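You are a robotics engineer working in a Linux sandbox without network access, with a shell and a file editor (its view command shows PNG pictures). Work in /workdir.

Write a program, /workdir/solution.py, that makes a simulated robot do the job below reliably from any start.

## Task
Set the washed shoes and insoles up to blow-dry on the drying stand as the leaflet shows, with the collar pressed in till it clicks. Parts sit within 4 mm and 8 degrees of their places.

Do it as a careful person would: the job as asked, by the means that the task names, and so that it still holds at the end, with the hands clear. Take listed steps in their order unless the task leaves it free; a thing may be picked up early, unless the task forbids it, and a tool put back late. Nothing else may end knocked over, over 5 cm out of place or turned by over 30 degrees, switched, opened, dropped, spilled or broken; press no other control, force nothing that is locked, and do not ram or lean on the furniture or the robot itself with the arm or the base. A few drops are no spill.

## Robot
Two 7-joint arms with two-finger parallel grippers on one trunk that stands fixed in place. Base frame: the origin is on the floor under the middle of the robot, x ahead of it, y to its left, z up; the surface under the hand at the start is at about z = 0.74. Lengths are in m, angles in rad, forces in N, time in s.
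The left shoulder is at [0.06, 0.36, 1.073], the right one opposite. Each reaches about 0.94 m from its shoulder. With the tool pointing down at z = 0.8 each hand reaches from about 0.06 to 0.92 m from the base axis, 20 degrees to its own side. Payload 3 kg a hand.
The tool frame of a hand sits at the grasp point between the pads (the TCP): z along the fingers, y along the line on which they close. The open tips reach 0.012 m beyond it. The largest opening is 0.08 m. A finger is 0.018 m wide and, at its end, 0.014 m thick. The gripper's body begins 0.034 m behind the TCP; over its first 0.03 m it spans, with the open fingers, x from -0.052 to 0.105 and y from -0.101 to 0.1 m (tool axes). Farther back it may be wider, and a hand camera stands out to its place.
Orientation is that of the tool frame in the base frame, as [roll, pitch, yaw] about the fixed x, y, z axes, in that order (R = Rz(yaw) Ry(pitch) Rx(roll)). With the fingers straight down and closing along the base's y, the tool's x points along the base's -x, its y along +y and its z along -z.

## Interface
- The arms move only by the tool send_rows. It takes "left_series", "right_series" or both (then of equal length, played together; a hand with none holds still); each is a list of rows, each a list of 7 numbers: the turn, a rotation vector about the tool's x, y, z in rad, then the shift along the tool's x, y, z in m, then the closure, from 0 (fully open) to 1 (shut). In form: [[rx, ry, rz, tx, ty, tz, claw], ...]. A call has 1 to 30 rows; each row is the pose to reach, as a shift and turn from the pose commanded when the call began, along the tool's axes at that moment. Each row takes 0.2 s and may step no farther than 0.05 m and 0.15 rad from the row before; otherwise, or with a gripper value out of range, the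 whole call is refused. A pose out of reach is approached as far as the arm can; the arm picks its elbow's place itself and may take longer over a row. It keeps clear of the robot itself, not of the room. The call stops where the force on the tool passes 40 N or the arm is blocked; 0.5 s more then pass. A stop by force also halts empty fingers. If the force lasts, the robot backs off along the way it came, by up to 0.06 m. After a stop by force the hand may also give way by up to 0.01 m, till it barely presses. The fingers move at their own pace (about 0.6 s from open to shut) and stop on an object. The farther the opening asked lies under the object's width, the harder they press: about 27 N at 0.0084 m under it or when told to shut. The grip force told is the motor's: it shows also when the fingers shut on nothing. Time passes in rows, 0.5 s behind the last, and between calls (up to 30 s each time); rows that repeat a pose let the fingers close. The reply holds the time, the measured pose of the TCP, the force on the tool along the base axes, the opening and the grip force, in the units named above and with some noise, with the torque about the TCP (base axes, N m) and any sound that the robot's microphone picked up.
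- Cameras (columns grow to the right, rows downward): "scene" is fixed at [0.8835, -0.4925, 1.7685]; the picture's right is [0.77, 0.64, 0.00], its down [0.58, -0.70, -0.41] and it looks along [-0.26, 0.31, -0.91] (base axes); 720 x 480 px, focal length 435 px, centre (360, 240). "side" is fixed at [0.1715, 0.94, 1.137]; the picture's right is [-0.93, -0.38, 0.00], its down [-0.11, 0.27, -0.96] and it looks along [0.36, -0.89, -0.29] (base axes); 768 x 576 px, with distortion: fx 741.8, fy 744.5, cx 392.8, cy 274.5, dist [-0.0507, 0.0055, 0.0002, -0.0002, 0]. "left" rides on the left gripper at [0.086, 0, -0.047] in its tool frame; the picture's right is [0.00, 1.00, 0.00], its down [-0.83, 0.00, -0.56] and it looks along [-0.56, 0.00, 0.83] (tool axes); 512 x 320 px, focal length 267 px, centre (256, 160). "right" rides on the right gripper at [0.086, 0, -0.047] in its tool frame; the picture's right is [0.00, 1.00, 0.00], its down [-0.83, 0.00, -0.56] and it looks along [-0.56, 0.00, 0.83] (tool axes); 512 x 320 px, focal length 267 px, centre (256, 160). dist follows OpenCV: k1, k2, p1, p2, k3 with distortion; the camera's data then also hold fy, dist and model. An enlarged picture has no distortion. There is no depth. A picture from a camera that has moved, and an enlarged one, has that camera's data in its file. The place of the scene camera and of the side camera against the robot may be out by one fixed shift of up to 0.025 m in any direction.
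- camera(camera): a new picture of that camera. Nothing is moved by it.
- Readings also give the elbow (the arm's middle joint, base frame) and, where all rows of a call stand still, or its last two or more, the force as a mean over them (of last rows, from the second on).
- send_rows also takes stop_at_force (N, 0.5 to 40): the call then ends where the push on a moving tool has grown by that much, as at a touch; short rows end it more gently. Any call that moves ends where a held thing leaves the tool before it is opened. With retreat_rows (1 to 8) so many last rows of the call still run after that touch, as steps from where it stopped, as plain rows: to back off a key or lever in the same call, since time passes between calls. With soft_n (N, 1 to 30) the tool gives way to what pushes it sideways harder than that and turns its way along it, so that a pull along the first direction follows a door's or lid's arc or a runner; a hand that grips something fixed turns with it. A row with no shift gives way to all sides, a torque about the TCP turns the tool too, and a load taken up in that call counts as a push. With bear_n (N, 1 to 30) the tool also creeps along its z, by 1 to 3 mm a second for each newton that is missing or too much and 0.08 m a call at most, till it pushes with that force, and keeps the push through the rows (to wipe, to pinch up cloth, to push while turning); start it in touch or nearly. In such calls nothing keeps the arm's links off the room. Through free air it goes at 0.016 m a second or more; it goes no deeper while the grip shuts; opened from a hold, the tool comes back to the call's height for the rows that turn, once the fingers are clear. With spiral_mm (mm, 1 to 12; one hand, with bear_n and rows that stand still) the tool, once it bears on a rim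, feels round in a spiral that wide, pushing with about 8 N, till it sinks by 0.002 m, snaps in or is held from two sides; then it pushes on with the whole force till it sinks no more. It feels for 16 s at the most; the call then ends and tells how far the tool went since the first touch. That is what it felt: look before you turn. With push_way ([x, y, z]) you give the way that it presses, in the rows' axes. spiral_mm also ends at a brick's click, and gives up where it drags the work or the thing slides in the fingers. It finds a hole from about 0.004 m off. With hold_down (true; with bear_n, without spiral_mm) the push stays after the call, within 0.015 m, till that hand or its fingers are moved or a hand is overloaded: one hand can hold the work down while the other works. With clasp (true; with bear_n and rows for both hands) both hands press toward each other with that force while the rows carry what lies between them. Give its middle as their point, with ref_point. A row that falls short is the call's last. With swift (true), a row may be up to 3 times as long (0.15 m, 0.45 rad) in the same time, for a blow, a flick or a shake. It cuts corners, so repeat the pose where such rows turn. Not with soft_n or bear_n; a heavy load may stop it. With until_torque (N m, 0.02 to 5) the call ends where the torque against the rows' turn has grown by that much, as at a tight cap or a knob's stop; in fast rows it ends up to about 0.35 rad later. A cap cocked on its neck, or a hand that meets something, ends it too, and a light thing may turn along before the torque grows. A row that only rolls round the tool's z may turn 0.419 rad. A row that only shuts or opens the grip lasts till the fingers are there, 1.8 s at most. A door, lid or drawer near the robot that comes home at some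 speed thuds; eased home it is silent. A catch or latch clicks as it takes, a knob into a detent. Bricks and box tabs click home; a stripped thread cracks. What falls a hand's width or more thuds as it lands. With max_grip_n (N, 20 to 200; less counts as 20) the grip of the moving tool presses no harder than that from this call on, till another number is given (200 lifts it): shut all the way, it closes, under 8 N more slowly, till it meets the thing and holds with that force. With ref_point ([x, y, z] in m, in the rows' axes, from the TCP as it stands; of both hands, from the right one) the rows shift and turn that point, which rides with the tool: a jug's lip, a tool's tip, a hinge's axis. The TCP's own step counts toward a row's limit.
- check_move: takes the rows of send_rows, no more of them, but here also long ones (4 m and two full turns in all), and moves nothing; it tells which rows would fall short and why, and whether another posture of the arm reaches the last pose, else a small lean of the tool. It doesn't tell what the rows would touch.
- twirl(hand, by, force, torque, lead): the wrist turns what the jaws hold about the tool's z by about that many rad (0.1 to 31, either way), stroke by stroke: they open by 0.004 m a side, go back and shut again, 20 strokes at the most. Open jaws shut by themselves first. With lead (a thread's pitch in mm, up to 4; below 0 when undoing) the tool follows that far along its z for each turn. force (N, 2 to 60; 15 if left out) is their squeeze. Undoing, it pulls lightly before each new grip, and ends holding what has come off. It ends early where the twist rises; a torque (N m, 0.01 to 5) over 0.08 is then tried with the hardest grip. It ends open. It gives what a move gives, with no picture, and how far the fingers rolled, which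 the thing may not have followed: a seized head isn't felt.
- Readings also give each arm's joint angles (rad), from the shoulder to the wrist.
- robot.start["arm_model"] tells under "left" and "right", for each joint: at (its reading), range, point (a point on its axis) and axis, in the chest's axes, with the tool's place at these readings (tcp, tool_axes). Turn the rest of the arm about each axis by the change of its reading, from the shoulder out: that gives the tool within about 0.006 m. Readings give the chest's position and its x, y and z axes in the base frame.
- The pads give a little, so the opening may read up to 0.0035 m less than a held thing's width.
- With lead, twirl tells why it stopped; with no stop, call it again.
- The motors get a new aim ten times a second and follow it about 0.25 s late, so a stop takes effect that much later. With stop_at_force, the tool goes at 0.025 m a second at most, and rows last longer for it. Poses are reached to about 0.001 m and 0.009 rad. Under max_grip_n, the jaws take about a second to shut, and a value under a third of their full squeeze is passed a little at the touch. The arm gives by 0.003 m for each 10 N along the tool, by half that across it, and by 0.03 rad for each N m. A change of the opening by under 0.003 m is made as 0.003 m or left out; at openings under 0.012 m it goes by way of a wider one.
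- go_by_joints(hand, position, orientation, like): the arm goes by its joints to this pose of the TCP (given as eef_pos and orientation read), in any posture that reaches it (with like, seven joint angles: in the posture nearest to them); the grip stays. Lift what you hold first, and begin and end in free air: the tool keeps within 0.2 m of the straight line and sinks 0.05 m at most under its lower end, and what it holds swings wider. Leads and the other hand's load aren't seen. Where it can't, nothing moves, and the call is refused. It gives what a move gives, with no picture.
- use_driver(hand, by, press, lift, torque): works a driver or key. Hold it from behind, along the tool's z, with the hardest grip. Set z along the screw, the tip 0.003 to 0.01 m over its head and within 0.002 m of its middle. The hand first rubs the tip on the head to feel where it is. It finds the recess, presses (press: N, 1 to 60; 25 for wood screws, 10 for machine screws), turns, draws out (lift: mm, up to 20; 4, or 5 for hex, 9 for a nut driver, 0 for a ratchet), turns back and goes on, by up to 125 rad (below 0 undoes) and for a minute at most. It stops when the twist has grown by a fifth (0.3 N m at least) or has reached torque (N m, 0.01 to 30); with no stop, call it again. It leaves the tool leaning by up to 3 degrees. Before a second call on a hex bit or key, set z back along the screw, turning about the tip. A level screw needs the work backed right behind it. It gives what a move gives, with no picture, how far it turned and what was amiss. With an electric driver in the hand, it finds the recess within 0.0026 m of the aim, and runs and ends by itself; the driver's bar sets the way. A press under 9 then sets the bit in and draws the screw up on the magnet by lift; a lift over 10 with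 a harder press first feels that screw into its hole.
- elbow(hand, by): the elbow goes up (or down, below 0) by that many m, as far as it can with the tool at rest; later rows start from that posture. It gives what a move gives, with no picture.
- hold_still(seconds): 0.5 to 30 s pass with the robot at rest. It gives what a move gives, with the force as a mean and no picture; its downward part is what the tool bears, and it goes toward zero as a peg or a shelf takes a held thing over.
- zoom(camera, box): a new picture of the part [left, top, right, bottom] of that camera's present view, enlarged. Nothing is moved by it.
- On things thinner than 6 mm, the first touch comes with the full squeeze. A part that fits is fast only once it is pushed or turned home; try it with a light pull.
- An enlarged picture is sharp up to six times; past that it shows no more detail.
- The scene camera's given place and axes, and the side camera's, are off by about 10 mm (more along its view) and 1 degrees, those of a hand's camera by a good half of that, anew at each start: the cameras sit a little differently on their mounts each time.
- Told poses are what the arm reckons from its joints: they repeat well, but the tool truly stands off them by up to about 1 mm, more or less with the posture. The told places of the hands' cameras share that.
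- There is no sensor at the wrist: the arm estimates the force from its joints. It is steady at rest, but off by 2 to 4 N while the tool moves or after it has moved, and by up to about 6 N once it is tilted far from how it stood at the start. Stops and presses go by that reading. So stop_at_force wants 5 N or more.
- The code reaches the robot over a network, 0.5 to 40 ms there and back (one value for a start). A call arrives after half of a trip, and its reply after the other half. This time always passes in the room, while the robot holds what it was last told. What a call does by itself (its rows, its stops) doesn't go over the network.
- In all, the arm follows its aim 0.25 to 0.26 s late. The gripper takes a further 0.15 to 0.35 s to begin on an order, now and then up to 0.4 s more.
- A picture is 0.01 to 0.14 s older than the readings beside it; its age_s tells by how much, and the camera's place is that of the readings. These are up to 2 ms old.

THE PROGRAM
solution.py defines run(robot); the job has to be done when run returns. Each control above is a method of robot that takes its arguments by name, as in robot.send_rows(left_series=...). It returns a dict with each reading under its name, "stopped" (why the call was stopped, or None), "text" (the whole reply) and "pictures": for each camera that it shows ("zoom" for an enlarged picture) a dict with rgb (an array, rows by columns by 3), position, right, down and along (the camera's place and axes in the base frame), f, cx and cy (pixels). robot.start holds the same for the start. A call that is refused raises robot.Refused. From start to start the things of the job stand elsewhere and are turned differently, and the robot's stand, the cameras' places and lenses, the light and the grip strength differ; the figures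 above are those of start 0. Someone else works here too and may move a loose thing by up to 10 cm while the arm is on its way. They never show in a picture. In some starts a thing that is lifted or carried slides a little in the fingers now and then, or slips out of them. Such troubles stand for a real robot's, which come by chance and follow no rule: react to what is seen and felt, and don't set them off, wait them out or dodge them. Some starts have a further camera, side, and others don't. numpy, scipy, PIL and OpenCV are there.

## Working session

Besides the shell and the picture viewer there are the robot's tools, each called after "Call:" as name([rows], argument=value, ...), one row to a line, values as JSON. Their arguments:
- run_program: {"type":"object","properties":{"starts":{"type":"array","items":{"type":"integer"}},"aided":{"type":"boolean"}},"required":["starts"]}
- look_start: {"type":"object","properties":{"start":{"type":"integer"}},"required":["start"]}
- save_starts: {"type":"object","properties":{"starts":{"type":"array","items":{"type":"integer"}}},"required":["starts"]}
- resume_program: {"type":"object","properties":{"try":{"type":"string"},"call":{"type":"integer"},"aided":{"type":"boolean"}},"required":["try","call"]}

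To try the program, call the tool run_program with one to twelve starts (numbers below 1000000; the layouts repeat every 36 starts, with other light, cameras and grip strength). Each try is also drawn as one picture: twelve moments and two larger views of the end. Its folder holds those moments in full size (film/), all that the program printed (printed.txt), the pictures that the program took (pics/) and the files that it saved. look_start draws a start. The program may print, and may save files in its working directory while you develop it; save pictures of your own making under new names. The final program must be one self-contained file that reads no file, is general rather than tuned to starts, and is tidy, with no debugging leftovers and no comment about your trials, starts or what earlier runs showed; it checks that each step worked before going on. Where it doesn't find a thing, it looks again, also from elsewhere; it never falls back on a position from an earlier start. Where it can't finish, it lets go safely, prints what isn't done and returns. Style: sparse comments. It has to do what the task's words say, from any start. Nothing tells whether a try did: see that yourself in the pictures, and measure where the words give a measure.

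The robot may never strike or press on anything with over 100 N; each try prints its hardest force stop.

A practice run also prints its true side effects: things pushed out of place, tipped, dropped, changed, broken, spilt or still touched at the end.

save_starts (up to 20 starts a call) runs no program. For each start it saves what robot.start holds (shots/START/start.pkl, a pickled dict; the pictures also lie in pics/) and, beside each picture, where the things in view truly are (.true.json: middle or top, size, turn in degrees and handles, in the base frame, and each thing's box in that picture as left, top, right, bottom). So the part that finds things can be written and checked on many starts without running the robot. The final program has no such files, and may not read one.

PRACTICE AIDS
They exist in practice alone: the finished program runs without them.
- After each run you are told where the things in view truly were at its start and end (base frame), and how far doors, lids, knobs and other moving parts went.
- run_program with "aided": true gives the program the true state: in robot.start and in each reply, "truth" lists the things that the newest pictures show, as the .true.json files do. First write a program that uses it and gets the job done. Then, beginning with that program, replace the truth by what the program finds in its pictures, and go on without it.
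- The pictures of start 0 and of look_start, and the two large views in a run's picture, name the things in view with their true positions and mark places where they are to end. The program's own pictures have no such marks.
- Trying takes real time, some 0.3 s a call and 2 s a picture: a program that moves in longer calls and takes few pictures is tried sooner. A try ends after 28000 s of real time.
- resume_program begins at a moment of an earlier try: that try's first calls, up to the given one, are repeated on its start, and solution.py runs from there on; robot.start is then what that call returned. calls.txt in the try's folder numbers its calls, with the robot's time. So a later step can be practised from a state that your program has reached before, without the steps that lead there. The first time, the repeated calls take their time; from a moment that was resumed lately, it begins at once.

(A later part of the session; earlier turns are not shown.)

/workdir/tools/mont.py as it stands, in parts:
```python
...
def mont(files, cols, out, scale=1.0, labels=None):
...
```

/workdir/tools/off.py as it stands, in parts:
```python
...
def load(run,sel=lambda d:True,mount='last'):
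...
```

```bash
cd /workdir && cat src/b_arm.py src/c_vision.py
```

```text
# ---------------------------------------------------------------- arms

SHOULDER = {'left': np.array([60, 360, 333.0]), 'right': np.array([60, -360, 333.0])}
CAMERA = pose(np.transpose([[0, 1, 0], [-0.8271, 0, -0.5621], [-0.5621, 0, 0.8271]]), (86, 0, -47))
WIDE = 80


def posture(side, T):
    """Joint angles with the elbow up for tool poses T, with the wrist, the elbow and the wrist's distance."""
    x, z = T[..., :3, 0], T[..., :3, 2]
    wrist = hub = T[..., :3, 3] - 207 * z
    for _ in range(6):
        line = wrist - SHOULDER[side]
        way, span = unit(line), np.clip(length(line), 200, 719.3)
        left = unit(np.cross(UP, way))
        above = np.cross(way, left)
        dip = np.arccos((span ** 2 + 392.8 ** 2 - 326.6 ** 2) / (2 * span * 392.8)) + 0.2116
        forearm = way * np.cos(dip)[..., None] - above * np.sin(dip)[..., None]
        bend = np.cross(forearm, z)
        bent_back = (dot(bend, left) < 0) & (dot(forearm, z) > 0.88)
        hinge = bend * np.where(bent_back, -1, 1)[..., None] + 0.15 * left
        hinge = unit(hinge - z * dot(hinge, z)[..., None])
        out = np.cross(z, hinge)
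        wrist = hub - 88 * out
    rise = np.arccos((span ** 2 + 326.6 ** 2 - 392.8 ** 2) / (2 * span * 326.6))
    elbow = SHOULDER[side] + 326.6 * (way * np.cos(rise)[..., None] + above * np.sin(rise)[..., None])
    sign = 1 if side == 'right' else -1
    joints = np.stack([sign * np.arctan2(way[..., 1], way[..., 0]), np.arccos(way[..., 2]) - rise - 0.2554, 0 * dip,
                       dip + rise + 0.2554, sign * np.arctan2(dot(hinge, np.cross(forearm, left)), dot(hinge, left)),
                       np.arctan2(dot(forearm, out), dot(forearm, z)),
                       wrap(sign * np.arctan2(dot(x, hinge), -dot(x, out)) + 0.785) - 0.785], -1)
    return joints, wrist, elbow, length(wrist - SHOULDER[side])


def strain(side, T):
    """How awkward the tool poses are for the arm: 0 is easy, inf is out of reach."""
    joints, _, _, span = posture(side, T)
    roll, bend, spin = abs(joints[..., 4]), joints[..., 5], abs(joints[..., 6] + 0.785)
    cost = (np.maximum(span - 690, 0) / 14) ** 2 + (np.maximum(spin - 2.2, 0) / 0.3) ** 2 + 0.1 * spin + 0.5 * roll ** 2
    fine = (span < 715) & (span > 270) & (spin < 2.7) & (roll < 2.1) & (bend > -0.35) & (bend < 2.8)
    return np.where(fine, cost, np.inf)


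def swing_and_yaw(T):
    axis = np.cross(-UP, T[:3, 2])
    swing = unit(axis) * np.arctan2(length(axis), -T[2, 2])
    flat = twist(np.r_[0, 0, 0, -swing]) @ T @ DOWN
    return swing, np.arctan2(flat[1, 0], flat[0, 0])


def sweep(side, A, B):
    """Poses from A to B that turn the hand the way round that its last joint allows."""
    (swing_a, yaw_a), (swing_b, yaw_b) = swing_and_yaw(A), swing_and_yaw(B)
    short = wrap(yaw_b - yaw_a)
    for by in (short, short - np.copysign(2 * np.pi, short)):
        steps = int(max(length(B[:3, 3] - A[:3, 3]) / 35, (abs(by) + length(swing_b - swing_a)) / 0.125)) + 1
        poses = np.array([twist(np.r_[A[:3, 3] + t * (B[:3, 3] - A[:3, 3]), swing_a + t * (swing_b - swing_a)])
                          @ turn(z=np.degrees(yaw_a + t * by)) @ DOWN for t in np.linspace(0, 1, steps + 1)])
        if abs(np.diff(posture(side, poses)[0][:, 6])).max() < 1:
            break
    return list(poses[1:])


def hand_boxes(opening):
    """The hand as boxes (low and high corner) in the tool frame; the fingers come first."""
    g = opening / 2
    finger = [((-9, g, -7), (9, g + 13.5, 12)), ((-10, g + 2, -17), (10, g + 19, -7)),
              ((-10.5, g + 3, -34), (10.5, g + 26, -17))]
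    other = [((a[0], -b[1], a[2]), (b[0], -a[1], b[2])) for a, b in finger]
    return np.array([*finger, *other, ((-20, -101, -55), (20, 101, -34)), ((-32, -103, -100), (32, 103, -55)),
                     ((-53, -19, -82), (-20, 19, -43)), ((20, -24, -100), (112, 24, -35)),
                     ((-55, -55, -290), (55, 55, -100))], float)


def hand_corners(opening):
    boxes = hand_boxes(opening)
    return np.vstack([boxes[:, pick, (0, 1, 2)] for pick in itertools.product((0, 1), repeat=3)])


def hand_gap(points, opening, skip_fingers=False):
    """The least distance, up to 30 mm, from the hand to points given in the tool frame."""
    points = points[(points[:, 2] < 42) & (points[:, 2] > -320) & (abs(points[:, 1]) < 133)
                    & (abs(points[:, 0] - 28) < 114)]
    gap = 30.0
    for low, high in hand_boxes(opening)[6 * skip_fingers:]:
        outside = np.maximum(low - points, points - high)
        outside = outside[outside.max(1) < gap]
        if len(outside):
            gap = min(gap, (length(np.maximum(outside, 0)) + np.minimum(outside.max(1), 0)).min())
    return gap


class Arm:
    def __init__(self, robot, side):
        self.robot, self.side = robot, side
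        self.mount = np.eye(4)
        self.held = self.grasp = self.grip = None
        self.read(robot.start)
        self.opening = WIDE

    def read(self, reply):
        side = self.side
        self.T = pose(Rotation.from_euler('xyz', reply[side + '_orientation']).as_matrix(),
                      1000 * np.array(reply[side + '_eef_pos']) - TABLE)
        self.gap = 1000 * reply[side + '_finger_gap']
        self.force = np.array(reply[side + '_contact_force'])
        self.joints = np.array(reply[side + '_joint angles'])
        if self.held:
            self.held.T = self.T @ inv(self.grip)
        return reply

    def play(self, poses, **options):
        """Runs through the poses; returns the last reply."""
        for start in range(0, len(poses), 30):
            steps = [untwist(inv(self.T) @ T) for T in poses[start:start + 30]]
            if start:
                steps[0] *= min(1, 45 / length(steps[0][:3] + 1e-9), 0.14 / length(steps[0][3:] + 1e-9))
            rows = [[*map(float, six[3:]), *map(float, six[:3] / 1000), 1 - self.opening / WIDE] for six in steps]
            reply = self.read(self.robot.send_rows(**{self.side + '_series': rows}, **options))
            if reply['stopped']:
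                break
        return reply

    def follow(self, poses, **options):
        """Runs through the poses and raises Mishap if that is cut short."""
        stopped = self.play(poses, **options)['stopped']
        if stopped or apart(self.T, poses[-1])[0] > 15:
            raise Mishap(f'the {self.side} arm did not get there: {stopped or "out of reach"}')

    def line(self, T, step=20, **options):
        self.follow(between(self.T, T, step, 6), **options)

    def settle(self, T):
        for _ in range(3):
            distance, angle = apart(self.T, T)
            if distance < 0.3 and angle < 0.2:
                break
            self.follow(between(self.T, T, 10, 3) + [T])

    def feel(self, T, force):
        """Moves slowly towards T and tells whether it met something on the way."""
        return bool(self.play(between(self.T, T, 4, 3), stop_at_force=force)['stopped'])

    def open(self, opening):
        self.opening = float(np.clip(opening, 0, WIDE))
        self.play([self.T] * 3)

    def holding(self):
        return self.gap > 1.2

    def unwind(self):
        """Brings the elbow back up if it has drifted."""
        joints, _, elbow, _ = posture(self.side, self.T)
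        if abs(self.joints[2]) > 0.9 and np.isfinite(strain(self.side, self.T)):
            try:
                self.read(self.robot.go_by_joints(
                    hand=self.side, position=((self.T[:3, 3] + TABLE) / 1000).tolist(), like=joints.tolist(),
                    orientation=Rotation.from_matrix(self.T[:3, :3]).as_euler('xyz').tolist()))
            except self.robot.Refused:
                pass

    def picture(self, thing=None):
        """A picture of the hand's camera, enlarged to the thing if one is given."""
        if thing is not None:
            points = apply(inv(self.T @ self.mount @ CAMERA) @ thing.T, thing.mesh.vertices)
            depth = np.maximum(points[:, 2:], 20)
            pixels = np.clip(points[:, :2] / depth * 266.7, (-256, -160), (256, 160))
            low, high = pixels.min(0), pixels.max(0)
            half = max(((high - low) / 2 + 15 * 266.7 / depth.mean()) / (1.6, 1)) * np.array([1.6, 1])
            if half[1] < 130:
                half = np.maximum(half, (64, 40))
                middle = np.clip((low + high) / 2 + (256, 160), half, (512, 320) - half)
                reply = self.robot.zoom(camera=self.side, box=np.r_[middle - half, middle + half].tolist())
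                return View(self, reply['pictures']['zoom'])
        return View(self, self.robot.camera(camera=self.side)['pictures'][self.side])


# ---------------------------------------------------------------- seeing

FINGER = Mesh(([[(x * wide, y, z) for x, y in ((-1, near), (1, near), (1, far), (-1, far))]
                for z, wide, near, far in ((-34, 11, 1, 28), (-22, 11, 1, 26), (-7, 10, -0.6, 16), (13, 10, -0.6, 15),
                                           (13, 0, 7, 7))], 'k'))
SLIDING = np.array([30, 30, 0, 0, 0, 0.5])
LOOSE = np.array([10, 10, 10, 0.2, 0.2, 0.2])


def sample(image, pixels):
    return cv2.remap(image, (pixels - 0.5).astype(np.float32), None, cv2.INTER_LINEAR, borderMode=cv2.BORDER_REPLICATE)


class View:
    def __init__(self, arm, picture):
        self.arm, self.rgb = arm, picture['rgb']
        self.tool = arm.T
        self.f, self.centre = picture['f'], np.array([picture['cx'], picture['cy']])
        self.size = np.array(self.rgb.shape[1::-1])
        self.smooth = cv2.GaussianBlur(np.sqrt(self.rgb.astype(np.float32) + 6), (0, 0), 0.8)
        self.fingers = [(FINGER, arm.T @ turn(z=z) @ shift(y=arm.gap / 2)) for z in (0, 180)]

    @property
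    def T(self):
        return self.tool @ self.arm.mount @ CAMERA

    def project(self, points):
        """Pixels of the points, and whether each is in the picture."""
        local = apply(inv(self.T), points)
        pixels = local[..., :2] / np.maximum(local[..., 2:], 1) * self.f + self.centre
        return pixels, (local[..., 2] > 20) & (pixels > 2).all(-1) & (pixels < self.size - 2).all(-1)

    def sees(self, points, things):
        """Which points are in the picture and hidden neither by the things nor by the fingers."""
        seen = self.project(points)[1]
        eye = self.T[:3, 3]
        for mesh, T in self.fingers + [(thing.mesh, thing.T) for thing in things]:
            near = seen & (length(np.cross(unit(points - eye), apply(T, mesh.centre) - eye)) < mesh.radius)
            if near.any():
                back = inv(T)
                seen[near] = ~mesh.hides(apply(back, eye), apply(back, points[near]))
        return seen

    def outline(self, thing, others):
        """Visible points on the thing's edges, and the directions across these edges in the picture."""
        mesh = thing.mesh
        facing = dot(apply(inv(thing.T), self.T[:3, 3]) - mesh.middles, mesh.normals) > 0
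        a, b = facing[mesh.edges[:, 2:].T]
        ends = apply(thing.T, mesh.vertices)[mesh.edges[(a != b) | (a & mesh.sharp), :2]]
        ends = ends[(apply(inv(self.T), ends)[..., 2] > 10).all(1)]
        if not len(ends):
            return np.zeros((0, 3)), np.zeros((0, 2))
        along = np.diff(self.project(ends)[0], axis=1)[:, 0]
        sizes = length(along) + 1e-6
        total = np.cumsum(sizes)
        marks = np.arange(0, total[-1], max(3, total[-1] / 1200))
        k = np.searchsorted(total, marks)
        points = ends[k, 1] + (ends[k, 0] - ends[k, 1]) * ((total[k] - marks) / sizes[k])[:, None]
        seen = self.sees(points, [thing, *others])
        return points[seen], unit(along[k[seen], ::-1] * (1, -1))

    def edge_offsets(self, pixels, across, reach):
        """How far the nearest edge lies across each pixel, and how distinct it is (0 to 1)."""
        steps = np.arange(-np.ceil(reach) - 2, np.ceil(reach) + 2.1, 0.5)
        profile = sample(self.smooth, pixels[:, None] + across[:, None] * steps[:, None])
        slope = length(profile[:, 2:] - profile[:, :-2])
        before, here, after, steps = slope[:, :-2], slope[:, 1:-1], slope[:, 2:], steps[2:-2]
        merit = np.sqrt(here) * (here >= after) * (here > before) * np.exp(-0.5 * (steps / (0.6 * reach)) ** 2)
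        best = np.arange(len(pixels)), merit.argmax(1)
        before, here, after = before[best], here[best], after[best]
        offsets = steps[best[1]] + 0.5 * np.clip(0.5 * (before - after) / (before - 2 * here + after - 1e-6), -1, 1)
        return offsets, np.minimum(here / 0.8, 1) * (merit[best] > 0) * (here > 0.2)

    def edge_terms(self, thing, others, reach, frame):
        """Least-squares terms that pull the model onto the edges within reach (mm), and the counts of hits and tries.

        The unknowns are the thing's twist in the frame and the turn of the camera about the fingers.
        """
        points, across = self.outline(thing, others)
        if len(points) < 8:
            return np.zeros((9, 10)), np.zeros(2)
        local = apply(inv(self.T), points)
        scale = self.f / np.median(local[:, 2])
        width = max(reach * scale, 2)
        offsets, weights = self.edge_offsets(self.project(points)[0], across, width)
        hits = ((abs(offsets) < max(1.2, 0.8 * scale)) * np.minimum(2 * weights, 1)).sum()
        gain = np.c_[across, -dot(across, local[:, :2]) / local[:, 2]] * self.f / local[:, 2:]
        gain = gain @ self.T[:3, :3].T
        rows = np.hstack([gain @ frame[:3, :3], np.cross(points - frame[:3, 3], gain) @ frame[:3, :3],
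                          np.cross(gain, points - self.tool[:3, 3]) @ self.tool[:3, :3]])
        weights = weights / (1 + (offsets / (0.4 * width)) ** 2) / (0.25 + (0.3 * scale) ** 2)
        weights *= min(0.3, 60 / len(points))
        return rows.T * weights @ np.c_[rows, offsets], np.array([hits, len(points)])


def fit(thing, views, others, reaches, spread, frame=None):
    """Moves the thing's model onto the edges in the views and returns the share of its outline that is found.

    spread tells how far it may shift and turn along the axes of frame; reaches are the search widths in mm.
    """
    frame = thing.level if frame is None else frame
    stiffness, total = (np.array(spread) + 1e-6) ** -2.0, np.zeros(6)
    for reach in reaches:
        terms, (hits, tries) = map(sum, zip(*[view.edge_terms(thing, others, reach, frame) for view in views]))
        step = np.linalg.solve(terms[:6, :6] + np.diag(stiffness), terms[:6, 9] - stiffness * total)
        total += step
        thing.T = frame @ twist(step) @ inv(frame) @ thing.T
    return hits / max(tries, 20)


def locate_fingers(arm, views):
    """Shifts the camera on its mount until the dark pads of the open hand lie where the views show them."""
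    view = next(view for view in views if view.arm is arm)
    light = np.mean([view.smooth.sum(2) for view in views if view.arm is arm], 0)
    rim = np.vstack([np.linspace((9, 49.4, 7.6), (9.1, 49.4, -3.4), 8), np.linspace((9, 43, 9.4), (9, 48, 9.4), 8)])
    outward = np.repeat([(0, 1, 0), (0, 0, 1.4)], 8, 0)
    rim, outward = (np.vstack([half, half * (1, -1, 1)]) for half in (rim, outward))
    for step, count in ((1.4, 15), (0.4, 6), (0.1, 6)):
        shifts = np.array(list(itertools.product(np.arange(-count, count + 1) * step, repeat=3)))
        contrast = 0
        for side in (1, -1):
            points = apply(view.tool, rim + side * max(step, 0.35) * outward - shifts[:, None])
            pixels = view.project(points)[0]
            contrast += side * sample(light, pixels).sum(1)
        arm.mount = shift(*shifts[contrast.argmax()]) @ arm.mount


def calibrate(arms, things, views, reaches):
    """Corrects the turn of the hands' cameras about the fingers together with the poses of the things."""
    stiffness = (np.concatenate([t.spread for t in things] + [[0.015] * 3] * len(arms)) + 1e-6) ** -2.0
    total = np.zeros(len(stiffness))
    for reach in reaches:
        normal, pull = np.diag(stiffness), -stiffness * total
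        for (k, thing), view in itertools.product(enumerate(things), views):
            terms = view.edge_terms(thing, [t for t in things if t is not thing], reach, thing.level)[0]
            unknowns = np.r_[6 * k + np.arange(6), 6 * len(things) + 3 * arms.index(view.arm) + np.arange(3)]
            normal[np.ix_(unknowns, unknowns)] += terms[:, :9] * thing.kind.trust
            pull[unknowns] += terms[:, 9] * thing.kind.trust
        steps = np.linalg.solve(normal, pull)
        total += steps
        for thing, step in zip(things, steps[:6 * len(things)].reshape(-1, 6)):
            thing.T = thing.level @ twist(step) @ inv(thing.level) @ thing.T
        for arm, step in zip(arms, steps[6 * len(things):].reshape(-1, 3)):
            arm.mount = twist(np.r_[0, 0, 0, step]) @ arm.mount
```

```bash
cd /workdir && cat src/d_things.py src/e_plan.py
```

```text
# ---------------------------------------------------------------- the things and how to hold them

class Grasp:
    def __init__(self, T, width, play, cost):
        self.T, self.width, self.cost = T, width, cost
        self.opening = min(width + 2 * play, WIDE)


def grasps(point, width, play, pitches=(0,), rolls=(0,), yaws=(0,), frame=np.eye(4), cost=0, per=15):
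    """Grasps from above in the frame, closing along its y, with the camera on either side."""
    return [Grasp(shift(*point) @ frame @ turn(z=yaw) @ turn(x=roll) @ turn(y=pitch) @ DOWN @ turn(z=flip), width, play,
                  cost + (pitch / per) ** 2 + (roll / per) ** 2)
            for yaw, roll, pitch, flip in itertools.product(yaws, rolls, pitches, (0, 180))]


class Kind:
    def __init__(self, name, mesh, candidates=(), spins=1, rests=(np.eye(4),), trust=1):
        self.name, self.mesh, self.rests, self.trust = name, mesh, rests, trust
        self.round = spins > 2
        self.twins = np.array([turn(z=360 * k / spins) for k in range(spins)])
        self.grasps = [g for g in candidates
                       if all(hand_gap(apply(inv(g.T @ shift(z=-back)), mesh.cloud), g.opening) > 1.2
                              for back in (0, 8, 20))]


class Thing:
    def __init__(self, kind, T):
        self.kind, self.mesh, self.T = kind, kind.mesh, T

    @property
    def middle(self):
        return apply(self.T, self.mesh.centre)

    @property
    def level(self):
        """The upright frame at the thing's origin that heads the way its x does."""
        return shift(*self.T[:3, 3]) @ turn(z=np.degrees(np.arctan2(self.T[1, 0], self.T[0, 0])))

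    @property
    def upright(self):
        return self.T[2, 2] > 0.95

    @property
    def spread(self):
        """How it may be off where it rests."""
        if self.kind is DRYER:
            return LOOSE
        if self.kind is INSOLE and self.upright:
            return np.array([30, 30, 0, 0.15, 0, 0.5])
        return SLIDING * (1, 1, 1, 1, 1, not (self.kind.round and self.upright))


def span(limit, step):
    return np.arange(-limit, limit + 1, step)


STAND = Kind('stand', stand_mesh())
LEAFLET = Kind('leaflet', leaflet_mesh(), trust=0.02)
RACK = Kind('insole rack', rack_mesh())
HOLDER = Kind('dryer holder', holder_mesh())
SHOE = Kind('shoe', shoe_mesh(), grasps((14, 0, 40), 51.5, 10, span(30, 15), span(10, 10)), trust=0.2)
INSOLE = Kind('insole', insole_mesh(), [g for x, z in ((10, 39), (-15, 34), (-35, 33))
                                        for g in grasps((x, 0, z), 4, 8, span(30, 15), cost=(x / 20) ** 2)])
JOINER = Kind('joiner', joiner_mesh(), grasps((0, 0, 53), 20, 9, span(45, 15), per=10), spins=24)
SPOUT = Kind('spout', spout_mesh(), grasps((17, 0, 47), 22, 9, span(30, 15), span(30, 10), per=10))
CARTRIDGE = Kind('cartridge', cartridge_mesh(), grasps((0, 0, 22), 5.8, 8, span(20, 10), per=10), spins=2)
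COLLAR = Kind('collar', collar_mesh(), grasps((0, 0, 30), 56, 9, span(45, 15), per=10), spins=24)
DRYER = Kind('dryer', dryer_mesh(),
             grasps((0, 0, 112), 56.4, 10, span(45, 15), span(30, 15), yaws=(-20, 0, 20))
             + [g for side in (-1, 1) for rise in (0, 15, 30)
                for g in grasps((0, side * rise / 3, 62), 51, 9, (side * (90 - rise),), frame=turn(z=90), per=60)],
             rests=(shift(z=19.5) @ turn(84.9, 6.1), shift(z=19.5) @ turn(-84.9, 6.1)))
STAND.mesh.cloud = STAND.mesh.cloud[length(STAND.mesh.cloud - (132, 0, 42)) > 22.5]


class Seat:
    """A place for a kind of thing on a base; depth is how far it sinks in and push how hard it is pressed home."""

    def __init__(self, kind, x, y, z, depth=0, push=0):
        self.kind, self.local, self.depth, self.push = kind, shift(x, y, z), depth, push


STEPS = [[Seat(SHOE, -60, y, 12) for y in (-44, 44)],
         [Seat(INSOLE, -60.3, y, 12, 20) for y in (-102.4, 102.4)],
         [Seat(JOINER, 68, y, 18, 24, 10) for y in (-44, 44)],
         [Seat(SPOUT, 30.5, y, 56, 24, 10) for y in (-44, 44)],
         [Seat(CARTRIDGE, 132, 0, 18, 24, 6)],
         [Seat(COLLAR, 132, 0, 34, 8, 25)],
         [Seat(DRYER, 132, 0, 46, 28, 8)]]
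IN_HOLDER = Seat(DRYER, 0, 0, 7, 29, 8)


# ---------------------------------------------------------------- planning

SIDES = ('left', 'right')
STANDOFF = 85


class Room:
    """What the hand, the wrist and a carried thing have to keep clear of."""

    def __init__(self, things):
        self.parts = [(t.middle, t.mesh.radius, apply(t.T, t.mesh.cloud)) for t in things]
        self.tree = cKDTree(np.vstack([[(0, 0, -1e3)], *[part[2] for part in self.parts]]), balanced_tree=False)
        leaflets = [t.T[:3, 3] for t in things if t.kind is LEAFLET]
        # The leaflet stands at the back of the table, which fills a corner of the room.
        self.back, self.right = leaflets[0][:2] + (115, -625) if leaflets else (1000, -510)
        self.floor = 0 if leaflets else 265

    def to_walls(self, points):
        return min(self.back - points[:, 0].max(), points[:, 1].min() - self.right, points[:, 2].min() - self.floor)

    def to_things(self, points, limit=30):
        return min(limit, self.tree.query(points, distance_upper_bound=limit)[0].min())

    def gap(self, side, T, opening, load=None):
        """The least clearance, up to 30 mm, with the tool at T; load holds points in the tool frame."""
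        _, wrist, elbow, _ = posture(side, T)
        arm = np.linspace(wrist, elbow, 6)
        gap = min(self.to_walls(apply(T, hand_corners(opening))), self.to_walls(arm) - 62, self.to_things(arm, 92) - 62)
        back, middle = inv(T), apply(T, (0, 0, -130))
        for centre, radius, points in self.parts:
            if gap > -5 and length(centre - middle) < radius + 215:
                gap = min(gap, hand_gap(apply(back, points), opening))
        if load is not None:
            points = apply(T, load)
            gap = min(gap, self.to_walls(points), self.to_things(points))
        return gap

    def route(self, arm, goal):
        """The lowest clear way of the hand to the goal."""
        side, start, opening = arm.side, arm.T, max(arm.opening, arm.gap)
        load = apply(inv(arm.grip), arm.held.mesh.cloud[::3]) if arm.held else None
        leave, arrive = (min(15, self.gap(side, T, opening, load)) - 2 for T in (start, goal))

        def raised(T, height, inward):
            back = unit((SHOULDER[side] - T[:3, 3]) * (1, 1, 0))
            return shift(*(inward * back + max(height - T[2, 3], 0) * UP)) @ T

        def shortfall(legs, bound):
            worst = 0
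            for poses, need in legs:
                if not np.isfinite(strain(side, np.array(poses))).all():
                    worst = max(worst, 3)
                if (posture(side, np.array(poses))[3] > 718).any():
                    worst = max(worst, 12)
                for T in poses:
                    if worst >= bound:
                        return worst
                    worst = max(worst, need - self.gap(side, T, opening, load))
            return worst

        ways = []
        if max(np.divide(apart(start, goal), (60, 20))) < 1:
            ways.append([(between(start, goal, 15, 6), min(leave, arrive))])
        low = min(start[2, 3], goal[2, 3])
        for rise, inward in sorted(itertools.product((0, 25, 50, 80, 120, 170, 240), (0, 50, 120)), key=sum):
            a, b = raised(start, low + rise, inward), raised(goal, low + rise, inward)
            ways.append([(between(start, a, 22, 6), leave), (sweep(side, a, b), 22), (between(b, goal, 22, 6), arrive)])
        best, least = None, 18
        for legs in ways:
            missing = shortfall(legs, least)
            if missing < least:
                best, least = [T for poses, _ in legs for T in poses], missing
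            if least <= 0:
                break
        if best is None:
            raise Mishap(f'no clear way for the {side} hand')
        return best

    def toll(self, side, T, opening, closed):
        """The cost of the tight spots when the hand comes to T along its fingers and lifts from there."""
        ways = [(T @ shift(z=-back), opening) for back in (0, 20, 50, STANDOFF)]
        ways += [(shift(z=rise) @ T, closed) for rise in (25, 55)]
        if (posture(side, np.array([way[0] for way in ways]))[3] > 716).any():
            return np.inf
        gap = 30
        for where, width in ways:
            gap = min(gap, self.gap(side, where, width))
            if gap < 1:
                return np.inf
        return (max(11 - gap, 0) / 3) ** 2

    def viewpoint(self, side, target, distance, heading=None):
        """An easy and clear tool pose from which the hand's camera looks at the target."""
        tries = list(itertools.product(range(0, 360, 15), (56, 68, 80), (1, 1.2, 1.5)))
        poses = np.array([turn(y=55.8 - slope, z=yaw) @ DOWN for yaw, slope, _ in tries])
        for T, (_, _, far) in zip(poses, tries):
            T[:3, 3] = target - apply(T @ CAMERA, (0, 0, far * distance))
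        yaws, slopes, fars = np.transpose(tries)
        costs = strain(side, poses) + (80 - slopes) / 24 + 8 * (fars - 1)
        if heading is not None:
            costs += (wrap(np.radians(yaws - heading)) / 0.3) ** 2
        for k in np.argsort(costs):
            if np.isfinite(costs[k]) and self.gap(side, poses[k], WIDE) > 25:
                return costs[k], poses[k]
        return np.inf, None


class Stop:
    """A place where a thing can be taken up or put down, as the poses that it may have there and their costs."""

    def __init__(self, kind, poses, costs=0, seat=None, base=None):
        self.kind, self.seat, self.base = kind, seat, base
        self.poses = (np.array(poses)[:, None] @ kind.twins).reshape(-1, 4, 4)
        self.extra = np.repeat(np.zeros(len(poses)) + costs, len(kind.twins))

    def rate(self, holds):
        tools = self.poses[:, None] @ np.array([g.T for g in holds])
        lowest = (tools[..., 2, :3] @ hand_corners(60).T).min(-1) + tools[..., 2, 3]
        self.costs = np.stack([strain(side, tools) + np.where(lowest < 1, np.inf, self.extra[:, None])
                               for side in SIDES], 1)
        self.checked = {}

    def check(self, room, holds, side, g, taking):
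        """Adds the clearance to the cost of the best pose for this hand and grasp; False if that was done before."""
        k = self.costs[:, side, g].argmin()
        if (k, side, g) in self.checked:
            return False
        grasp = holds[g]
        T, narrow = self.poses[k] @ grasp.T, grasp.width + 7
        toll, opening = room.toll(SIDES[side], T, grasp.opening, grasp.width), grasp.opening
        if toll > 1:
            toll, opening = min((toll, opening), (room.toll(SIDES[side], T, narrow, grasp.width) + 1 + taking, narrow))
        self.costs[k, side, g] += toll
        self.checked[k, side, g] = opening
        return True

    def choice(self, side, g):
        k = self.costs[:, side, g].argmin()
        return self.poses[k], self.checked[k, side, g]


def cheapest(room, holds, stops, penalty):
    """The best chain of up to three carries from the first stop to the second, as its cost and its carries.

    A carry is (from, to, side, grasp). Clearances are worked out only for chains that look best.
    """
    for stop in stops:
        stop.rate(holds)
    least = np.array([stop.costs.min(0).ravel() for stop in stops])
    own = (np.array([g.cost for g in holds]) + np.array(penalty)[:, None]).ravel() + 12
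    legs = np.array([(least + row + own).min(1) for row in least])
    np.fill_diagonal(legs, 0)
    while True:
        totals = legs[0][:, None] + legs + legs[:, 1]
        a, b = np.unravel_index(totals.argmin(), totals.shape)
        if not np.isfinite(totals[a, b]):
            return np.inf, []
        chain = list(dict.fromkeys([0, a, b, 1]))
        carries = [(m, n, *divmod((least[m] + least[n] + own).argmin(), len(holds))) for m, n in zip(chain, chain[1:])]
        for m, side, g in [(m, side, g) for *ends, side, g in carries for m in ends]:
            if stops[m].check(room, holds, side, g, m == 0):
                least[m] = stops[m].costs.min(0).ravel()
                legs[m] = legs[:, m] = (least + least[m] + own).min(1)
                legs[m, m] = 0
                break
        else:
            return totals[a, b], [(stops[m], stops[n], side, g) for m, n, side, g in carries]
```

```bash
cd /workdir && cat src/f_job.py src/z_dev.py; cat tools/off.py; ls tools tmp runs shots
```

```text
# ---------------------------------------------------------------- the job

PARK = {'left': shift(370, 430, 380) @ turn(z=-90) @ DOWN, 'right': shift(370, -350, 380) @ turn(z=-90) @ DOWN}
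NARROWING = (6, 4, 2.5, 1.5, 1, 1)


class Job:
    def __init__(self, robot):
        self.arms = {side: Arm(robot, side) for side in SIDES}
        self.things = []
        self.seated = {}

    def all(self, kind):
        return [thing for thing in self.things if thing.kind is kind]

    def others(self, *things):
        return [other for other in self.things if other not in things]

    @property
    def stand(self):
        return self.all(STAND)[0]

    def go(self, arm, T):
        arm.follow(Room(self.others(arm.held)).route(arm, T))

    def park(self, arm):
        if apart(arm.T, PARK[arm.side])[0] > 20:
            self.go(arm, PARK[arm.side])
            arm.unwind()

    def use(self, side):
        self.park(self.arms[SIDES[side == 'left']])
        return self.arms[side]

    def view(self, side, target, distance, heading=None, thing=None):
        arm = self.use(side)
        T = Room(self.things).viewpoint(side, np.array(target, float), distance, heading)[1]
        if T is None:
            raise Mishap('no place to look from')
        arm.opening = WIDE
        self.go(arm, T)
        if T[2, 3] > 200:
            arm.unwind()
        return arm.picture(thing)

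    def survey(self):
        views = [self.view(side, (x, sign * y, 0), 430) for side, sign in zip(SIDES, (1, -1))
                 for x, y in ((470, 130), (820, 130), (820, 400), (470, 400))]
        for arm in self.arms.values():
            locate_fingers(arm, views)
        self.find_all(views)
        stand = self.stand
        for side, headings in (('right', (-50, 20, 90)), ('left', (-90, -20, 50))):
            views += [self.view(side, stand.middle, 330, heading) for heading in headings]
        arms = list(self.arms.values())
        calibrate(arms, [stand], views, (8, 6, 4, 3))
        for arm in arms:
            locate_fingers(arm, views)
        calibrate(arms, self.things, views, (6, 4, 2.5, 1.5, 1.5))

    def track(self, thing, views):
        spread = SLIDING if thing.kind is DRYER and len(views) < 2 else thing.spread
        return fit(thing, views, self.others(thing), NARROWING, spread)

    def stations(self, thing, room):
        """Free places where the thing can be put down to be taken anew."""
        kind, stops = thing.kind, []
        spots = [(x, y) for x in range(420, 700, 45) for y in range(-360, 361, 45)]
        spots = [s for s in spots if room.to_things([(*s, 15)], 200) > thing.mesh.radius + 25]
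        spots.sort(key=lambda s: abs(s[0] - 540) + abs(s[1]))
        chosen = []
        for spot in spots:
            if len(chosen) < 4 and all(length(np.subtract(spot, other)) > 120 for other in chosen):
                chosen.append(spot)
        yaws = (0,) if len(kind.twins) > 2 else range(0, 360 // len(kind.twins), 30)
        for spot, yaw, rest in itertools.product(chosen, yaws, kind.rests):
            T = turn(z=yaw) @ rest
            stops.append(Stop(kind, [shift(*(spot - apply(T, thing.mesh.centre)[:2])) @ T]))
        if kind is DRYER:
            stops += [Stop(kind, [holder.T @ IN_HOLDER.local @ turn(z=yaw)], seat=IN_HOLDER, base=holder)
                      for holder in self.all(HOLDER) for yaw in range(0, 360, 15)]
        return stops

    def plan(self, thing, seat):
        kind, room, home = thing.kind, Room(self.others(thing)), self.stand.T @ seat.local
        source, goal = Stop(kind, [thing.T]), Stop(kind, [home], seat=seat, base=self.stand)
        if kind is INSOLE:
            leans = span(15, 3)
            source = Stop(kind, [thing.level @ shift(z=10) @ turn(x=a) @ shift(z=-10) for a in leans], (leans / 3) ** 2)
            leans = span(21, 3)
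            sunk = np.minimum(20, 2.1 / np.tan(np.radians(abs(leans) + 0.01)))
            goal = Stop(kind, [home @ shift(z=20 - d / 2) @ turn(x=a) @ shift(z=-d / 2) for a, d in zip(leans, sunk)],
                        (leans / 5) ** 2, seat, self.stand)
        cost, carries = cheapest(room, kind.grasps, [source, goal], (0, 0))
        if cost > 28 and kind is not INSOLE:
            cost, carries = cheapest(room, kind.grasps, [source, goal, *self.stations(thing, room)], (0, 0))
        return cost, carries

    def take(self, arm, thing, where, grasp, opening):
        """Grips the thing as if it lay at where, and lifts it."""
        seen_as = inv(thing.T) @ where
        arm.opening = opening
        self.go(arm, where @ grasp.T @ shift(z=-STANDOFF))
        for back in (55, 0):
            self.track(thing, [arm.picture(thing)])
            T = thing.T @ seen_as @ grasp.T
            arm.line(T @ shift(z=-max(back, 45)))
        arm.settle(T @ shift(z=-45))
        if arm.feel(T, 9):
            raise Mishap(f'the hand met something on its way to the {thing.kind.name}')
        arm.open(0)
        if abs(arm.gap - grasp.width) > 5 or not arm.holding():
            raise Mishap(f'the {thing.kind.name} is not between the fingers')
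        arm.held, arm.grasp, arm.grip = thing, grasp, grasp.T
        self.check_grip(arm, arm.picture(thing))
        arm.line(shift(z=35) @ arm.T, 8)

    def check_grip(self, arm, view):
        thing = arm.held
        spread = (0, 1, 0, 0, 0, 0) if thing.kind is INSOLE else (2, 1, 2, 0.01, 0.06, 0.01)
        thing.T = arm.T @ inv(arm.grasp.T)
        found = fit(thing, [view], self.others(thing), NARROWING, spread, arm.T)
        arm.grip = inv(thing.T) @ arm.T
        return found

    def put(self, arm, stop, where, opening):
        thing, seat, base = arm.held, stop.seat, stop.base
        depth = seat.depth if seat else 0
        local = inv(base.T) @ where if base else None
        way = where[:3, 2] if depth else UP

        def above(height):
            return shift(*(height * way)) @ (base.T @ local if base else where) @ arm.grip

        self.go(arm, above(depth + 35))
        for height in (depth + 12, depth + (12 if thing.kind is INSOLE else 5)):
            if base:
                self.track(base, [arm.picture()])
            self.check_grip(arm, arm.picture(thing))
            arm.settle(above(height))

        def left():
            return dot(arm.T[:3, 3] - above(0)[:3, 3], way)

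        def bear(force, **options):
            return arm.play([arm.T] * 8, bear_n=force, push_way=(-way @ arm.T[:3, :3]).tolist(), **options)

        arm.feel(above(-3), 7)
        log('touch: left', round(left(), 1))
        if depth and left() > 5:
            bear(9, soft_n=5)
            log('bear: left', round(left(), 1), 'off', six(inv(above(left())) @ arm.T))
        if depth and left() > 5 and thing.kind is not INSOLE:
            bear(9, spiral_mm=3)
            log('spiral: left', round(left(), 1), 'off', six(inv(above(left())) @ arm.T))
        if depth and left() > 8:
            raise Mishap(f'the {thing.kind.name} does not go in')
        if seat and seat.push > 7:
            bear(seat.push)
        log('put: left', round(left(), 1))
        self.check_grip(arm, arm.picture(thing))
        arm.held, thing.T = None, base.T @ local if base else where
        arm.open(min(opening, arm.gap + 12))
        arm.line(arm.T @ shift(z=-STANDOFF), 12)
        self.track(thing, [arm.picture(thing)])
        if base:
            self.track(base, [arm.picture()])
            log('placed', six(inv(base.T @ seat.local) @ thing.T))

    def bring(self, seats):
        """Fills one of the seats."""
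        kind = seats[0].kind
        seat = max(seats, key=lambda s: (self.stand.T @ s.local)[0, 3])
        free = [t for t in self.all(kind) if t not in self.seated.values()]
        for _ in range(4):
            plans = [(*self.plan(thing, seat), thing) for thing in free]
            cost, carries, thing = min(plans, key=lambda plan: plan[0])
            log('plan', kind.name, round(cost, 1), len(carries))
            if not carries:
                raise Mishap(f'no way to bring the {kind.name}')
            source, stop, side, g = carries[0]
            arm = self.use(SIDES[side])
            where, opening = source.choice(side, g)
            self.take(arm, thing, where, kind.grasps[g], opening)
            self.put(arm, stop, *stop.choice(side, g))
            if stop.seat is seat:
                self.seated[seat] = thing
                return
            free = [thing]

    def work(self):
        self.survey()
        for seats in STEPS:
            for _ in seats:
                self.bring([seat for seat in seats if seat not in self.seated])
        for arm in self.arms.values():
            self.park(arm)


def run(robot):
    Job(robot).work()


# ---------------------------------------------------------------- development only
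import pickle, time, traceback
np.set_printoptions(suppress=True, precision=2, linewidth=200)
NAMES = {'drying stand': STAND, 'leaflet': LEAFLET, 'wooden insole holder': RACK, 'wooden dryer holder': HOLDER,
         'washed green shoe': SHOE, 'washed insole': INSOLE, 'pipe joiner': JOINER, 'air spout': SPOUT,
         'scent cartridge': CARTRIDGE, 'dryer collar': COLLAR, 'travel hair dryer': DRYER}
DEV = dict(n=0, t=0, truth={}, views=[])
LOG = open('log.txt', 'w') if __name__ != 'solution' else None
def log(*a): print('[%d %.0fs]' % (DEV['n'], DEV['t']), *a, file=LOG, flush=True)
def six(T):
    return np.r_[T[:3, 3], Rotation.from_matrix(T[:3, :3]).as_euler('xyz', degrees=True)].round(1)
class Spy:
    def __init__(s, robot):
        s.robot, s.start, s.Refused = robot, robot.start, robot.Refused
        s.note(robot.start)
    def note(s, r):
        DEV['t'] = r.get('time', DEV['t'])
        if r.get('truth') and r.get('pictures'):
            job = DEV.get('job')
            for t in r['truth']:
                c = np.array(t['centre']) * 1000 - TABLE
                mine = [length(th.middle - c) for th in job.all(NAMES.get(t['name']))] if job else []
                key = (t['name'], tuple(c.round(-1)))
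                if mine and min(mine) > 8 and key not in DEV['truth']:
                    DEV['truth'][key] = 1; log('TRUTH off', t['name'], round(min(mine), 1), c, t['yaw'], t['tilt'])
            DEV['now'] = r['truth']; DEV.setdefault('alltruth', []).extend(r['truth'])
    def __getattr__(s, name):
        def call(**kw):
            DEV['n'] += 1
            r = getattr(s.robot, name)(**kw)
            s.note(r)
            opts = {k: v for k, v in kw.items() if 'series' not in k}
            if name == 'send_rows':
                side = 'left' if 'left_series' in kw else 'right'
                snd = [l for l in r['text'].split('\n') if 'sound' in l.lower() or 'heard' in l.lower()]
                if 'spiral_mm' in kw: log('  SPIRAL', [l for l in r['text'].split('\n') if not l.startswith(('left', 'right', 'time', 'chest', 'truth'))][:4])
                if r['stopped'] or 'bear_n' in kw or snd:
                    log('  rows', {k: v for k, v in opts.items() if k != 'push_way'}, 'F', np.array(r[side + '_contact_force']), 'gap', r[side + '_finger_gap'], 'STOP', (r['stopped'] or '').replace('the force on the tool changed by as much as was asked; the commanded pose now lies on the row', 'FORCE#').split('#')[0][:250], snd)
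                if snd: log([k for k in r if not k.startswith(('left','right'))])
                if False:
                    DEV['shown'] = 1; log({k: v for k, v in r.items() if k not in ('truth', 'pictures', 'arm_model') and 'left' not in k and 'right' not in k and k != 'text'}); log(r['text'][:300])
            if name == 'go_by_joints': log('  unwind', kw['hand'], r['stopped'])
            return r
        return call
def from_truth(job, views):
    seen = []
    for t in DEV['alltruth']:
        kind = NAMES[t['name']]; c = np.array(t['centre']) * 1000 - TABLE
        if any(k is kind and length(c - d) < 15 for k, d in seen): continue
        seen.append((kind, c))
        T = shift(c[0], c[1], 0) @ turn(z=t['yaw'])
        if kind is INSOLE: T = T @ shift(z=10)
        thing = Thing(kind, T)
        if kind is DRYER:
            best = []
            for rest in (DRYER.rests if t['tilt'] > 45 else [np.eye(4)]):
                R = turn(z=t['yaw']) @ rest
                th = Thing(kind, shift(*(c - apply(R, kind.mesh.centre))) @ R)
                best.append((fit(th, views, [], (10, 8, 6, 4, 3, 2), LOOSE), th))
            thing = max(best, key=lambda b: b[0])[1]
        job.things.append(thing)
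    log('things', [t.kind.name for t in job.things])
if not hasattr(Job, 'find_all'): Job.find_all = from_truth
_fit = fit
def fit(thing, views, others, reaches, spread, frame=None):
    before = thing.T.copy()
    q = _fit(thing, views, others, reaches, spread, frame)
    if frame is None: log(' fit', thing.kind.name, len(views), 'q %.2f' % q, six(thing.T), 'moved %.1f %.1f' % apart(before, thing.T))
    else: log(' grip', thing.kind.name, 'q %.2f' % q, 'delta', six(inv(frame) @ thing.T @ inv(before) @ frame))
    if len(views) == 1:
        v = views[0]; im = cv2.convertScaleAbs(v.rgb[..., ::-1], alpha=1.2)
        for u in v.project(v.outline(thing, others)[0])[0]: cv2.circle(im, tuple(int(x) for x in (u - 0.5) * 16), 8, (0, 0, 255), -1, cv2.LINE_AA, 4)
        cv2.imwrite('fit_%03d_%s.jpg' % (DEV['n'], thing.kind.name[:6].strip()), im)
    return q
_cal = calibrate
def calibrate(arms, things, views, reaches):
    t0 = time.process_time(); before = [t.T.copy() for t in things]
    _cal(arms, things, views, reaches)
    log('mounts', {a.side: np.r_[a.mount[:3, 3], np.degrees(untwist(a.mount)[3:])] for a in arms}, 'cpu %.1f' % (time.process_time() - t0))
    for t, b in zip(things, before): log('   ', t.kind.name, six(t.T), 'moved %.1f %.1f' % apart(b, t.T))
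_pic = Arm.picture
def picture(s, thing=None):
    v = _pic(s, thing); job = DEV['job']
    DEV['views'].append(dict(n=DEV['n'], side=s.side, T=s.T, gap=s.gap, mount=s.mount, f=v.f, cx=v.centre[0], cy=v.centre[1],
                             png=cv2.imencode('.png', v.rgb)[1].tobytes(), truth=DEV.get('now'),
                             things=[(t.kind.name, t.T.copy(), t is s.held) for t in job.things]))
    return v
Arm.picture = picture
_init = Job.__init__
def init(s, robot):
    _init(s, robot); DEV['job'] = s
Job.__init__ = init
_open = Arm.open
def open_(s, o):
    _open(s, o); log('  open', s.side, round(o, 1), '-> gap', round(s.gap, 1), 'F', s.force, 'q', s.joints)
Arm.open = open_
_take = Job.take
def take(s, arm, thing, where, grasp, opening):
    log('TAKE', arm.side, thing.kind.name, 'grasp', six(grasp.T @ DOWN), 'opening', opening, 'tool', six(where @ grasp.T @ DOWN))
    _take(s, arm, thing, where, grasp, opening)
Job.take = take
_put = Job.put
def put(s, arm, stop, where, opening):
    log('PUT', six(where), 'tool', six(where @ arm.grip @ DOWN), 'F', arm.force)
    _put(s, arm, stop, where, opening)
Job.put = put
_run = run
def run(robot):
    t0 = time.time()
    try: _run(Spy(robot))
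    except Exception: log(traceback.format_exc()); print(traceback.format_exc()[-200:])
    pickle.dump(DEV['views'], open('views.pkl', 'wb'))
    print('real time', time.time() - t0)
import sys; sys.path.insert(0,'/workdir')
import pickle,warnings; warnings.filterwarnings('ignore')
import solution as S
from solution import *
S.log=lambda *a: print(*a)
KINDS={k.name:k for k in NAMES.values()}
class FArm: pass
def load(run,sel=lambda d:True,mount='last'):
    D=pickle.load(open(f'/workdir/runs/{run}/views.pkl','rb')); arms={}
    for side in SIDES:
        a=arms[side]=FArm(); a.side=side; a.held=None
        ms=[d['mount'] for d in D if d['side']==side]; a.mount=ms[-1] if mount=='last' and ms else np.eye(4)
    V=[]
    for i,d in enumerate(D):
        d['i']=i
        if not sel(d): continue
        a=arms[d['side']]; a.T=d['T']; a.gap=d['gap']
        v=View(a,dict(rgb=cv2.imdecode(np.frombuffer(d['png'],np.uint8),1),f=d['f'],cx=d['cx'],cy=d['cy'])); v.d=d; V.append(v)
    return arms,V
def things_of(v): return [Thing(KINDS[n],T.copy()) for n,T,h in v.d['things']]
runs:
001_start0
003_start0
004_start0
005_start1
006_start1
007_start1
008_start3
009_start3
010_start3
011_start8
012_start8
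013_start1
014_start8
015_start0
015_start1
015_start2
015_start4
015_start6
015_start7
016_start6
017_start1
018_start1

shots:
0
1
10
11
2
3
4
5
6
7
8
9

tmp:
a.png
b.png
c.png
data1.pkl
data1.pkl.cal
e1.py
exp.py
exp_f.py
ff.py
fp.py
fq.py
fq2.py
fq3.py
fs.py
fs2.py
lf.py
lf2.py
mos.py
sc0.png
sc1.png
sc10.png
sc11.png
sc2.png
sc3.png
sc4.png
sc5.png
sc6.png
sc7.png
sc8.png
sc9.png
shoe.npy
shoe2.npy
shoe3.npy
t.py
v.py

tools:
ba.py
ds.py
eng.py
fitdev.py
meas.py
mont.py
off.py
tab.py
```

View /workdir/start0/pics/000_scene.png

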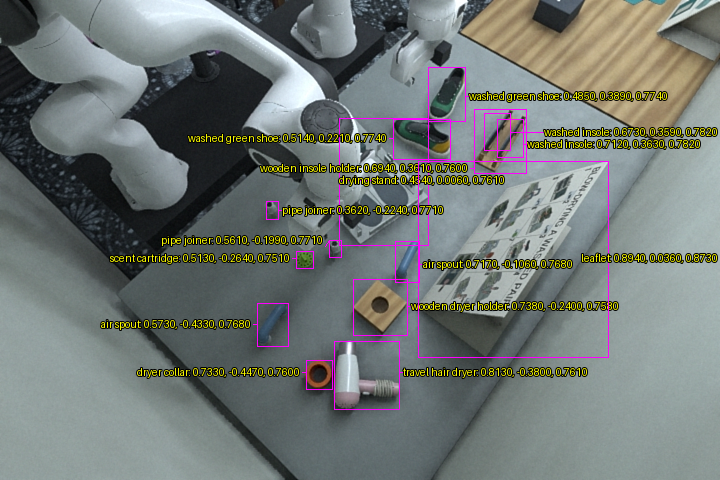

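```bash
cd /workdir && cat tmp/mos.py; cat tools/mont.py; cat py; ls shots/0 shots/0/pics; ls runs/015_start0 | head -30; cat shots/0/pics/*scene*.true.json | head -60
```

```text
from tools.off import *
ims=[]
for r in sys.argv[1:]:
    arms,V=load(r,lambda d:d['i']<8,None)
    for a in arms.values(): locate_fingers(a,V)
    xs=np.arange(1150,200,-2.5); ys=np.arange(800,-800,-2.5)
    P=np.stack([*np.meshgrid(xs,ys,indexing='ij'),np.zeros((len(xs),len(ys)))],-1)
    best=np.full(P.shape[:2],1e9); im=np.zeros(P.shape,np.uint8)
    for v in V:
        u,ok=v.project(P); ok&=~((u[...,1]>235)&(abs(u[...,0]-256)>85))
        d=np.where(ok,length((P-v.T[:3,3])),1e9); k=d<best; best[k]=d[k]; im[k]=sample(v.rgb,u)[k]
    im=cv2.convertScaleAbs(im[...,::-1],alpha=1.3)
    L={t['name']:t for v in V for t in v.d['truth']}.get('leaflet')
    print(r,L and (L['centre'],L['yaw']))
    for y in range(-700,701,100): cv2.line(im,(int((800-y)/2.5),0),(int((800-y)/2.5),6),(0,255,255)); cv2.putText(im,str(y//10),(int((800-y)/2.5)-10,18),0,.35,(0,255,255))
    if L:
        x,y=np.array(L['centre'][:2])*1000
        cv2.line(im,(0,int((1150-x-130)/2.5)),(640,int((1150-x-130)/2.5)),(0,0,255)); cv2.line(im,(int((800-y+650)/2.5),0),(int((800-y+650)/2.5),400),(0,0,255))
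    ims.append(im)
while len(ims)%2: ims.append(0*im)
cv2.imwrite('tmp/a.png',np.vstack([np.hstack(ims[i:i+2]) for i in range(0,len(ims),2)]))
import sys, numpy as np, cv2
def mont(files, cols, out, scale=1.0, labels=None):
    ims=[cv2.imread(f) if isinstance(f,str) else f for f in files]
    ims=[cv2.resize(i,None,fx=scale,fy=scale,interpolation=cv2.INTER_AREA if scale<1 else cv2.INTER_CUBIC) for i in ims]
    h=max(i.shape[0] for i in ims); w=max(i.shape[1] for i in ims)
    rows=(len(ims)+cols-1)//cols
    M=np.zeros((rows*h,cols*w,3),np.uint8)
    for k,i in enumerate(ims):
        r,c=divmod(k,cols)
        M[r*h:r*h+i.shape[0],c*w:c*w+i.shape[1]]=i
        lab = labels[k] if labels else (files[k][-32:] if isinstance(files[k],str) else str(k))
        cv2.putText(M,lab,(c*w+4,r*h+14),cv2.FONT_HERSHEY_SIMPLEX,0.45,(0,255,255),1)
    cv2.imwrite(out,M)
if __name__=='__main__':
    mont(sys.argv[4:],int(sys.argv[2]),sys.argv[1],float(sys.argv[3]))
#!/bin/bash
cd /workdir; PYTHONPATH=/workdir:$PYTHONPATH exec python3 "$@"
shots/0:
pics
start.pkl

shots/0/pics:
000_left.json
000_left.png
000_left.true.json
000_right.json
000_right.png
000_right.true.json
000_scene.json
000_scene.png
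000_scene.true.json
000_side.json
000_side.png
000_side.true.json
calls.txt
film
film.png
fit_034_shoe.jpg
fit_036_shoe.jpg
fit_043_shoe.jpg
fit_046_stand.jpg
fit_047_shoe.jpg
fit_049_stand.jpg
fit_050_shoe.jpg
fit_055_shoe.jpg
fit_058_shoe.jpg
fit_059_stand.jpg
fit_063_shoe.jpg
fit_065_shoe.jpg
log.txt
pics
printed.txt
solution.py
views.pkl
{"time_s": 0.0, "things": [{"name": "drying stand", "centre": [0.454, 0.006, 0.761], "size": [0.34, 0.23, 0.042], "yaw": 167.0, "tilt": 0, "foot_top_z": [0.74, 0.782], "box": [339, 118, 428, 245]}, {"name": "washed green shoe", "centre": [0.485, 0.389, 0.774], "size": [0.185, 0.067, 0.068], "yaw": 102.0, "tilt": 0, "foot_top_z": [0.74, 0.808], "box": [428, 67, 465, 121]}, {"name": "washed insole", "centre": [0.673, 0.359, 0.782], "size": [0.164, 0.004, 0.063], "yaw": -83.0, "tilt": 3, "foot_top_z": [0.75, 0.813], "box": [484, 113, 510, 150]}, {"name": "pipe joiner", "centre": [0.561, -0.199, 0.771], "size": [0.029, 0.029, 0.062], "yaw": 19.0, "tilt": 0, "foot_top_z": [0.74, 0.802], "box": [329, 240, 341, 257]}, {"name": "air spout", "centre": [0.573, -0.433, 0.768], "size": [0.103, 0.028, 0.057], "yaw": -80.0, "tilt": 0, "foot_top_z": [0.74, 0.797], "box": [257, 303, 288, 346]}, {"name": "washed green shoe", "centre": [0.514, 0.221, 0.774], "size": [0.185, 0.067, 0.068], "yaw": 5.0, "tilt": 0, "foot_top_z": [0.74, 0.808], "box": [393, 119, 450, 159]}, {"name": "washed insole", "centre": [0.712, 0.363, 0.782], "size": [0.164, 0.004, 0.063], "yaw": -83.0, "tilt": 3, "foot_top_z": [0.75, 0.813], "box": [497, 119, 523, 157]}, {"name": "pipe joiner", "centre": [0.362, -0.224, 0.771], "size": [0.029, 0.029, 0.062], "yaw": -17.0, "tilt": 0, "foot_top_z": [0.74, 0.802], "box": [266, 201, 278, 219]}, {"name": "air spout", "centre": [0.717, -0.106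, 0.768], "size": [0.103, 0.028, 0.057], "yaw": -76.0, "tilt": 0, "foot_top_z": [0.74, 0.797], "box": [395, 241, 419, 282]}, {"name": "scent cartridge", "centre": [0.513, -0.264, 0.751], "size": [0.044, 0.044, 0.023], "yaw": -13.0, "tilt": 0, "foot_top_z": [0.74, 0.763], "box": [296, 251, 313, 268]}, {"name": "travel hair dryer", "centre": [0.813, -0.38, 0.761], "size": [0.141, 0.056, 0.14], "yaw": 40.0, "tilt": 85, "foot_top_z": [0.72, 0.803], "box": [334, 341, 399, 409]}, {"name": "dryer collar", "centre": [0.733, -0.447, 0.76], "size": [0.056, 0.056, 0.04], "yaw": 90.0, "tilt": 0, "foot_top_z": [0.74, 0.78], "box": [306, 360, 332, 389]}, {"name": "wooden dryer holder", "centre": [0.738, -0.24, 0.758], "size": [0.09, 0.09, 0.036], "yaw": -90.0, "tilt": 0, "foot_top_z": [0.74, 0.776], "box": [353, 279, 407, 335]}, {"name": "wooden insole holder", "centre": [0.694, 0.361, 0.76], "size": [0.2, 0.064, 0.04], "yaw": -83.0, "tilt": 0, "foot_top_z": [0.74, 0.78], "box": [474, 109, 526, 173]}, {"name": "leaflet", "centre": [0.894, 0.036, 0.873], "size": [0.42, 0.193, 0.265], "yaw": -88.0, "tilt": 0, "foot_top_z": [0.74, 1.005], "box": [418, 161, 608, 357]}]}
```

```bash
cd /workdir && cat > tmp/sv.py <<'E'
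from tools.off import *
from tools.mont import mont
arms,V=load(sys.argv[1],lambda d:d['i']<14,None)
mont([v.rgb[...,::-1].copy() for v in V[:12]],3,'tmp/a.png',1.0,[str(v.d['i'])+v.arm.side for v in V])
E
./py tmp/sv.py 015_start0
```

```text
(no output)
```

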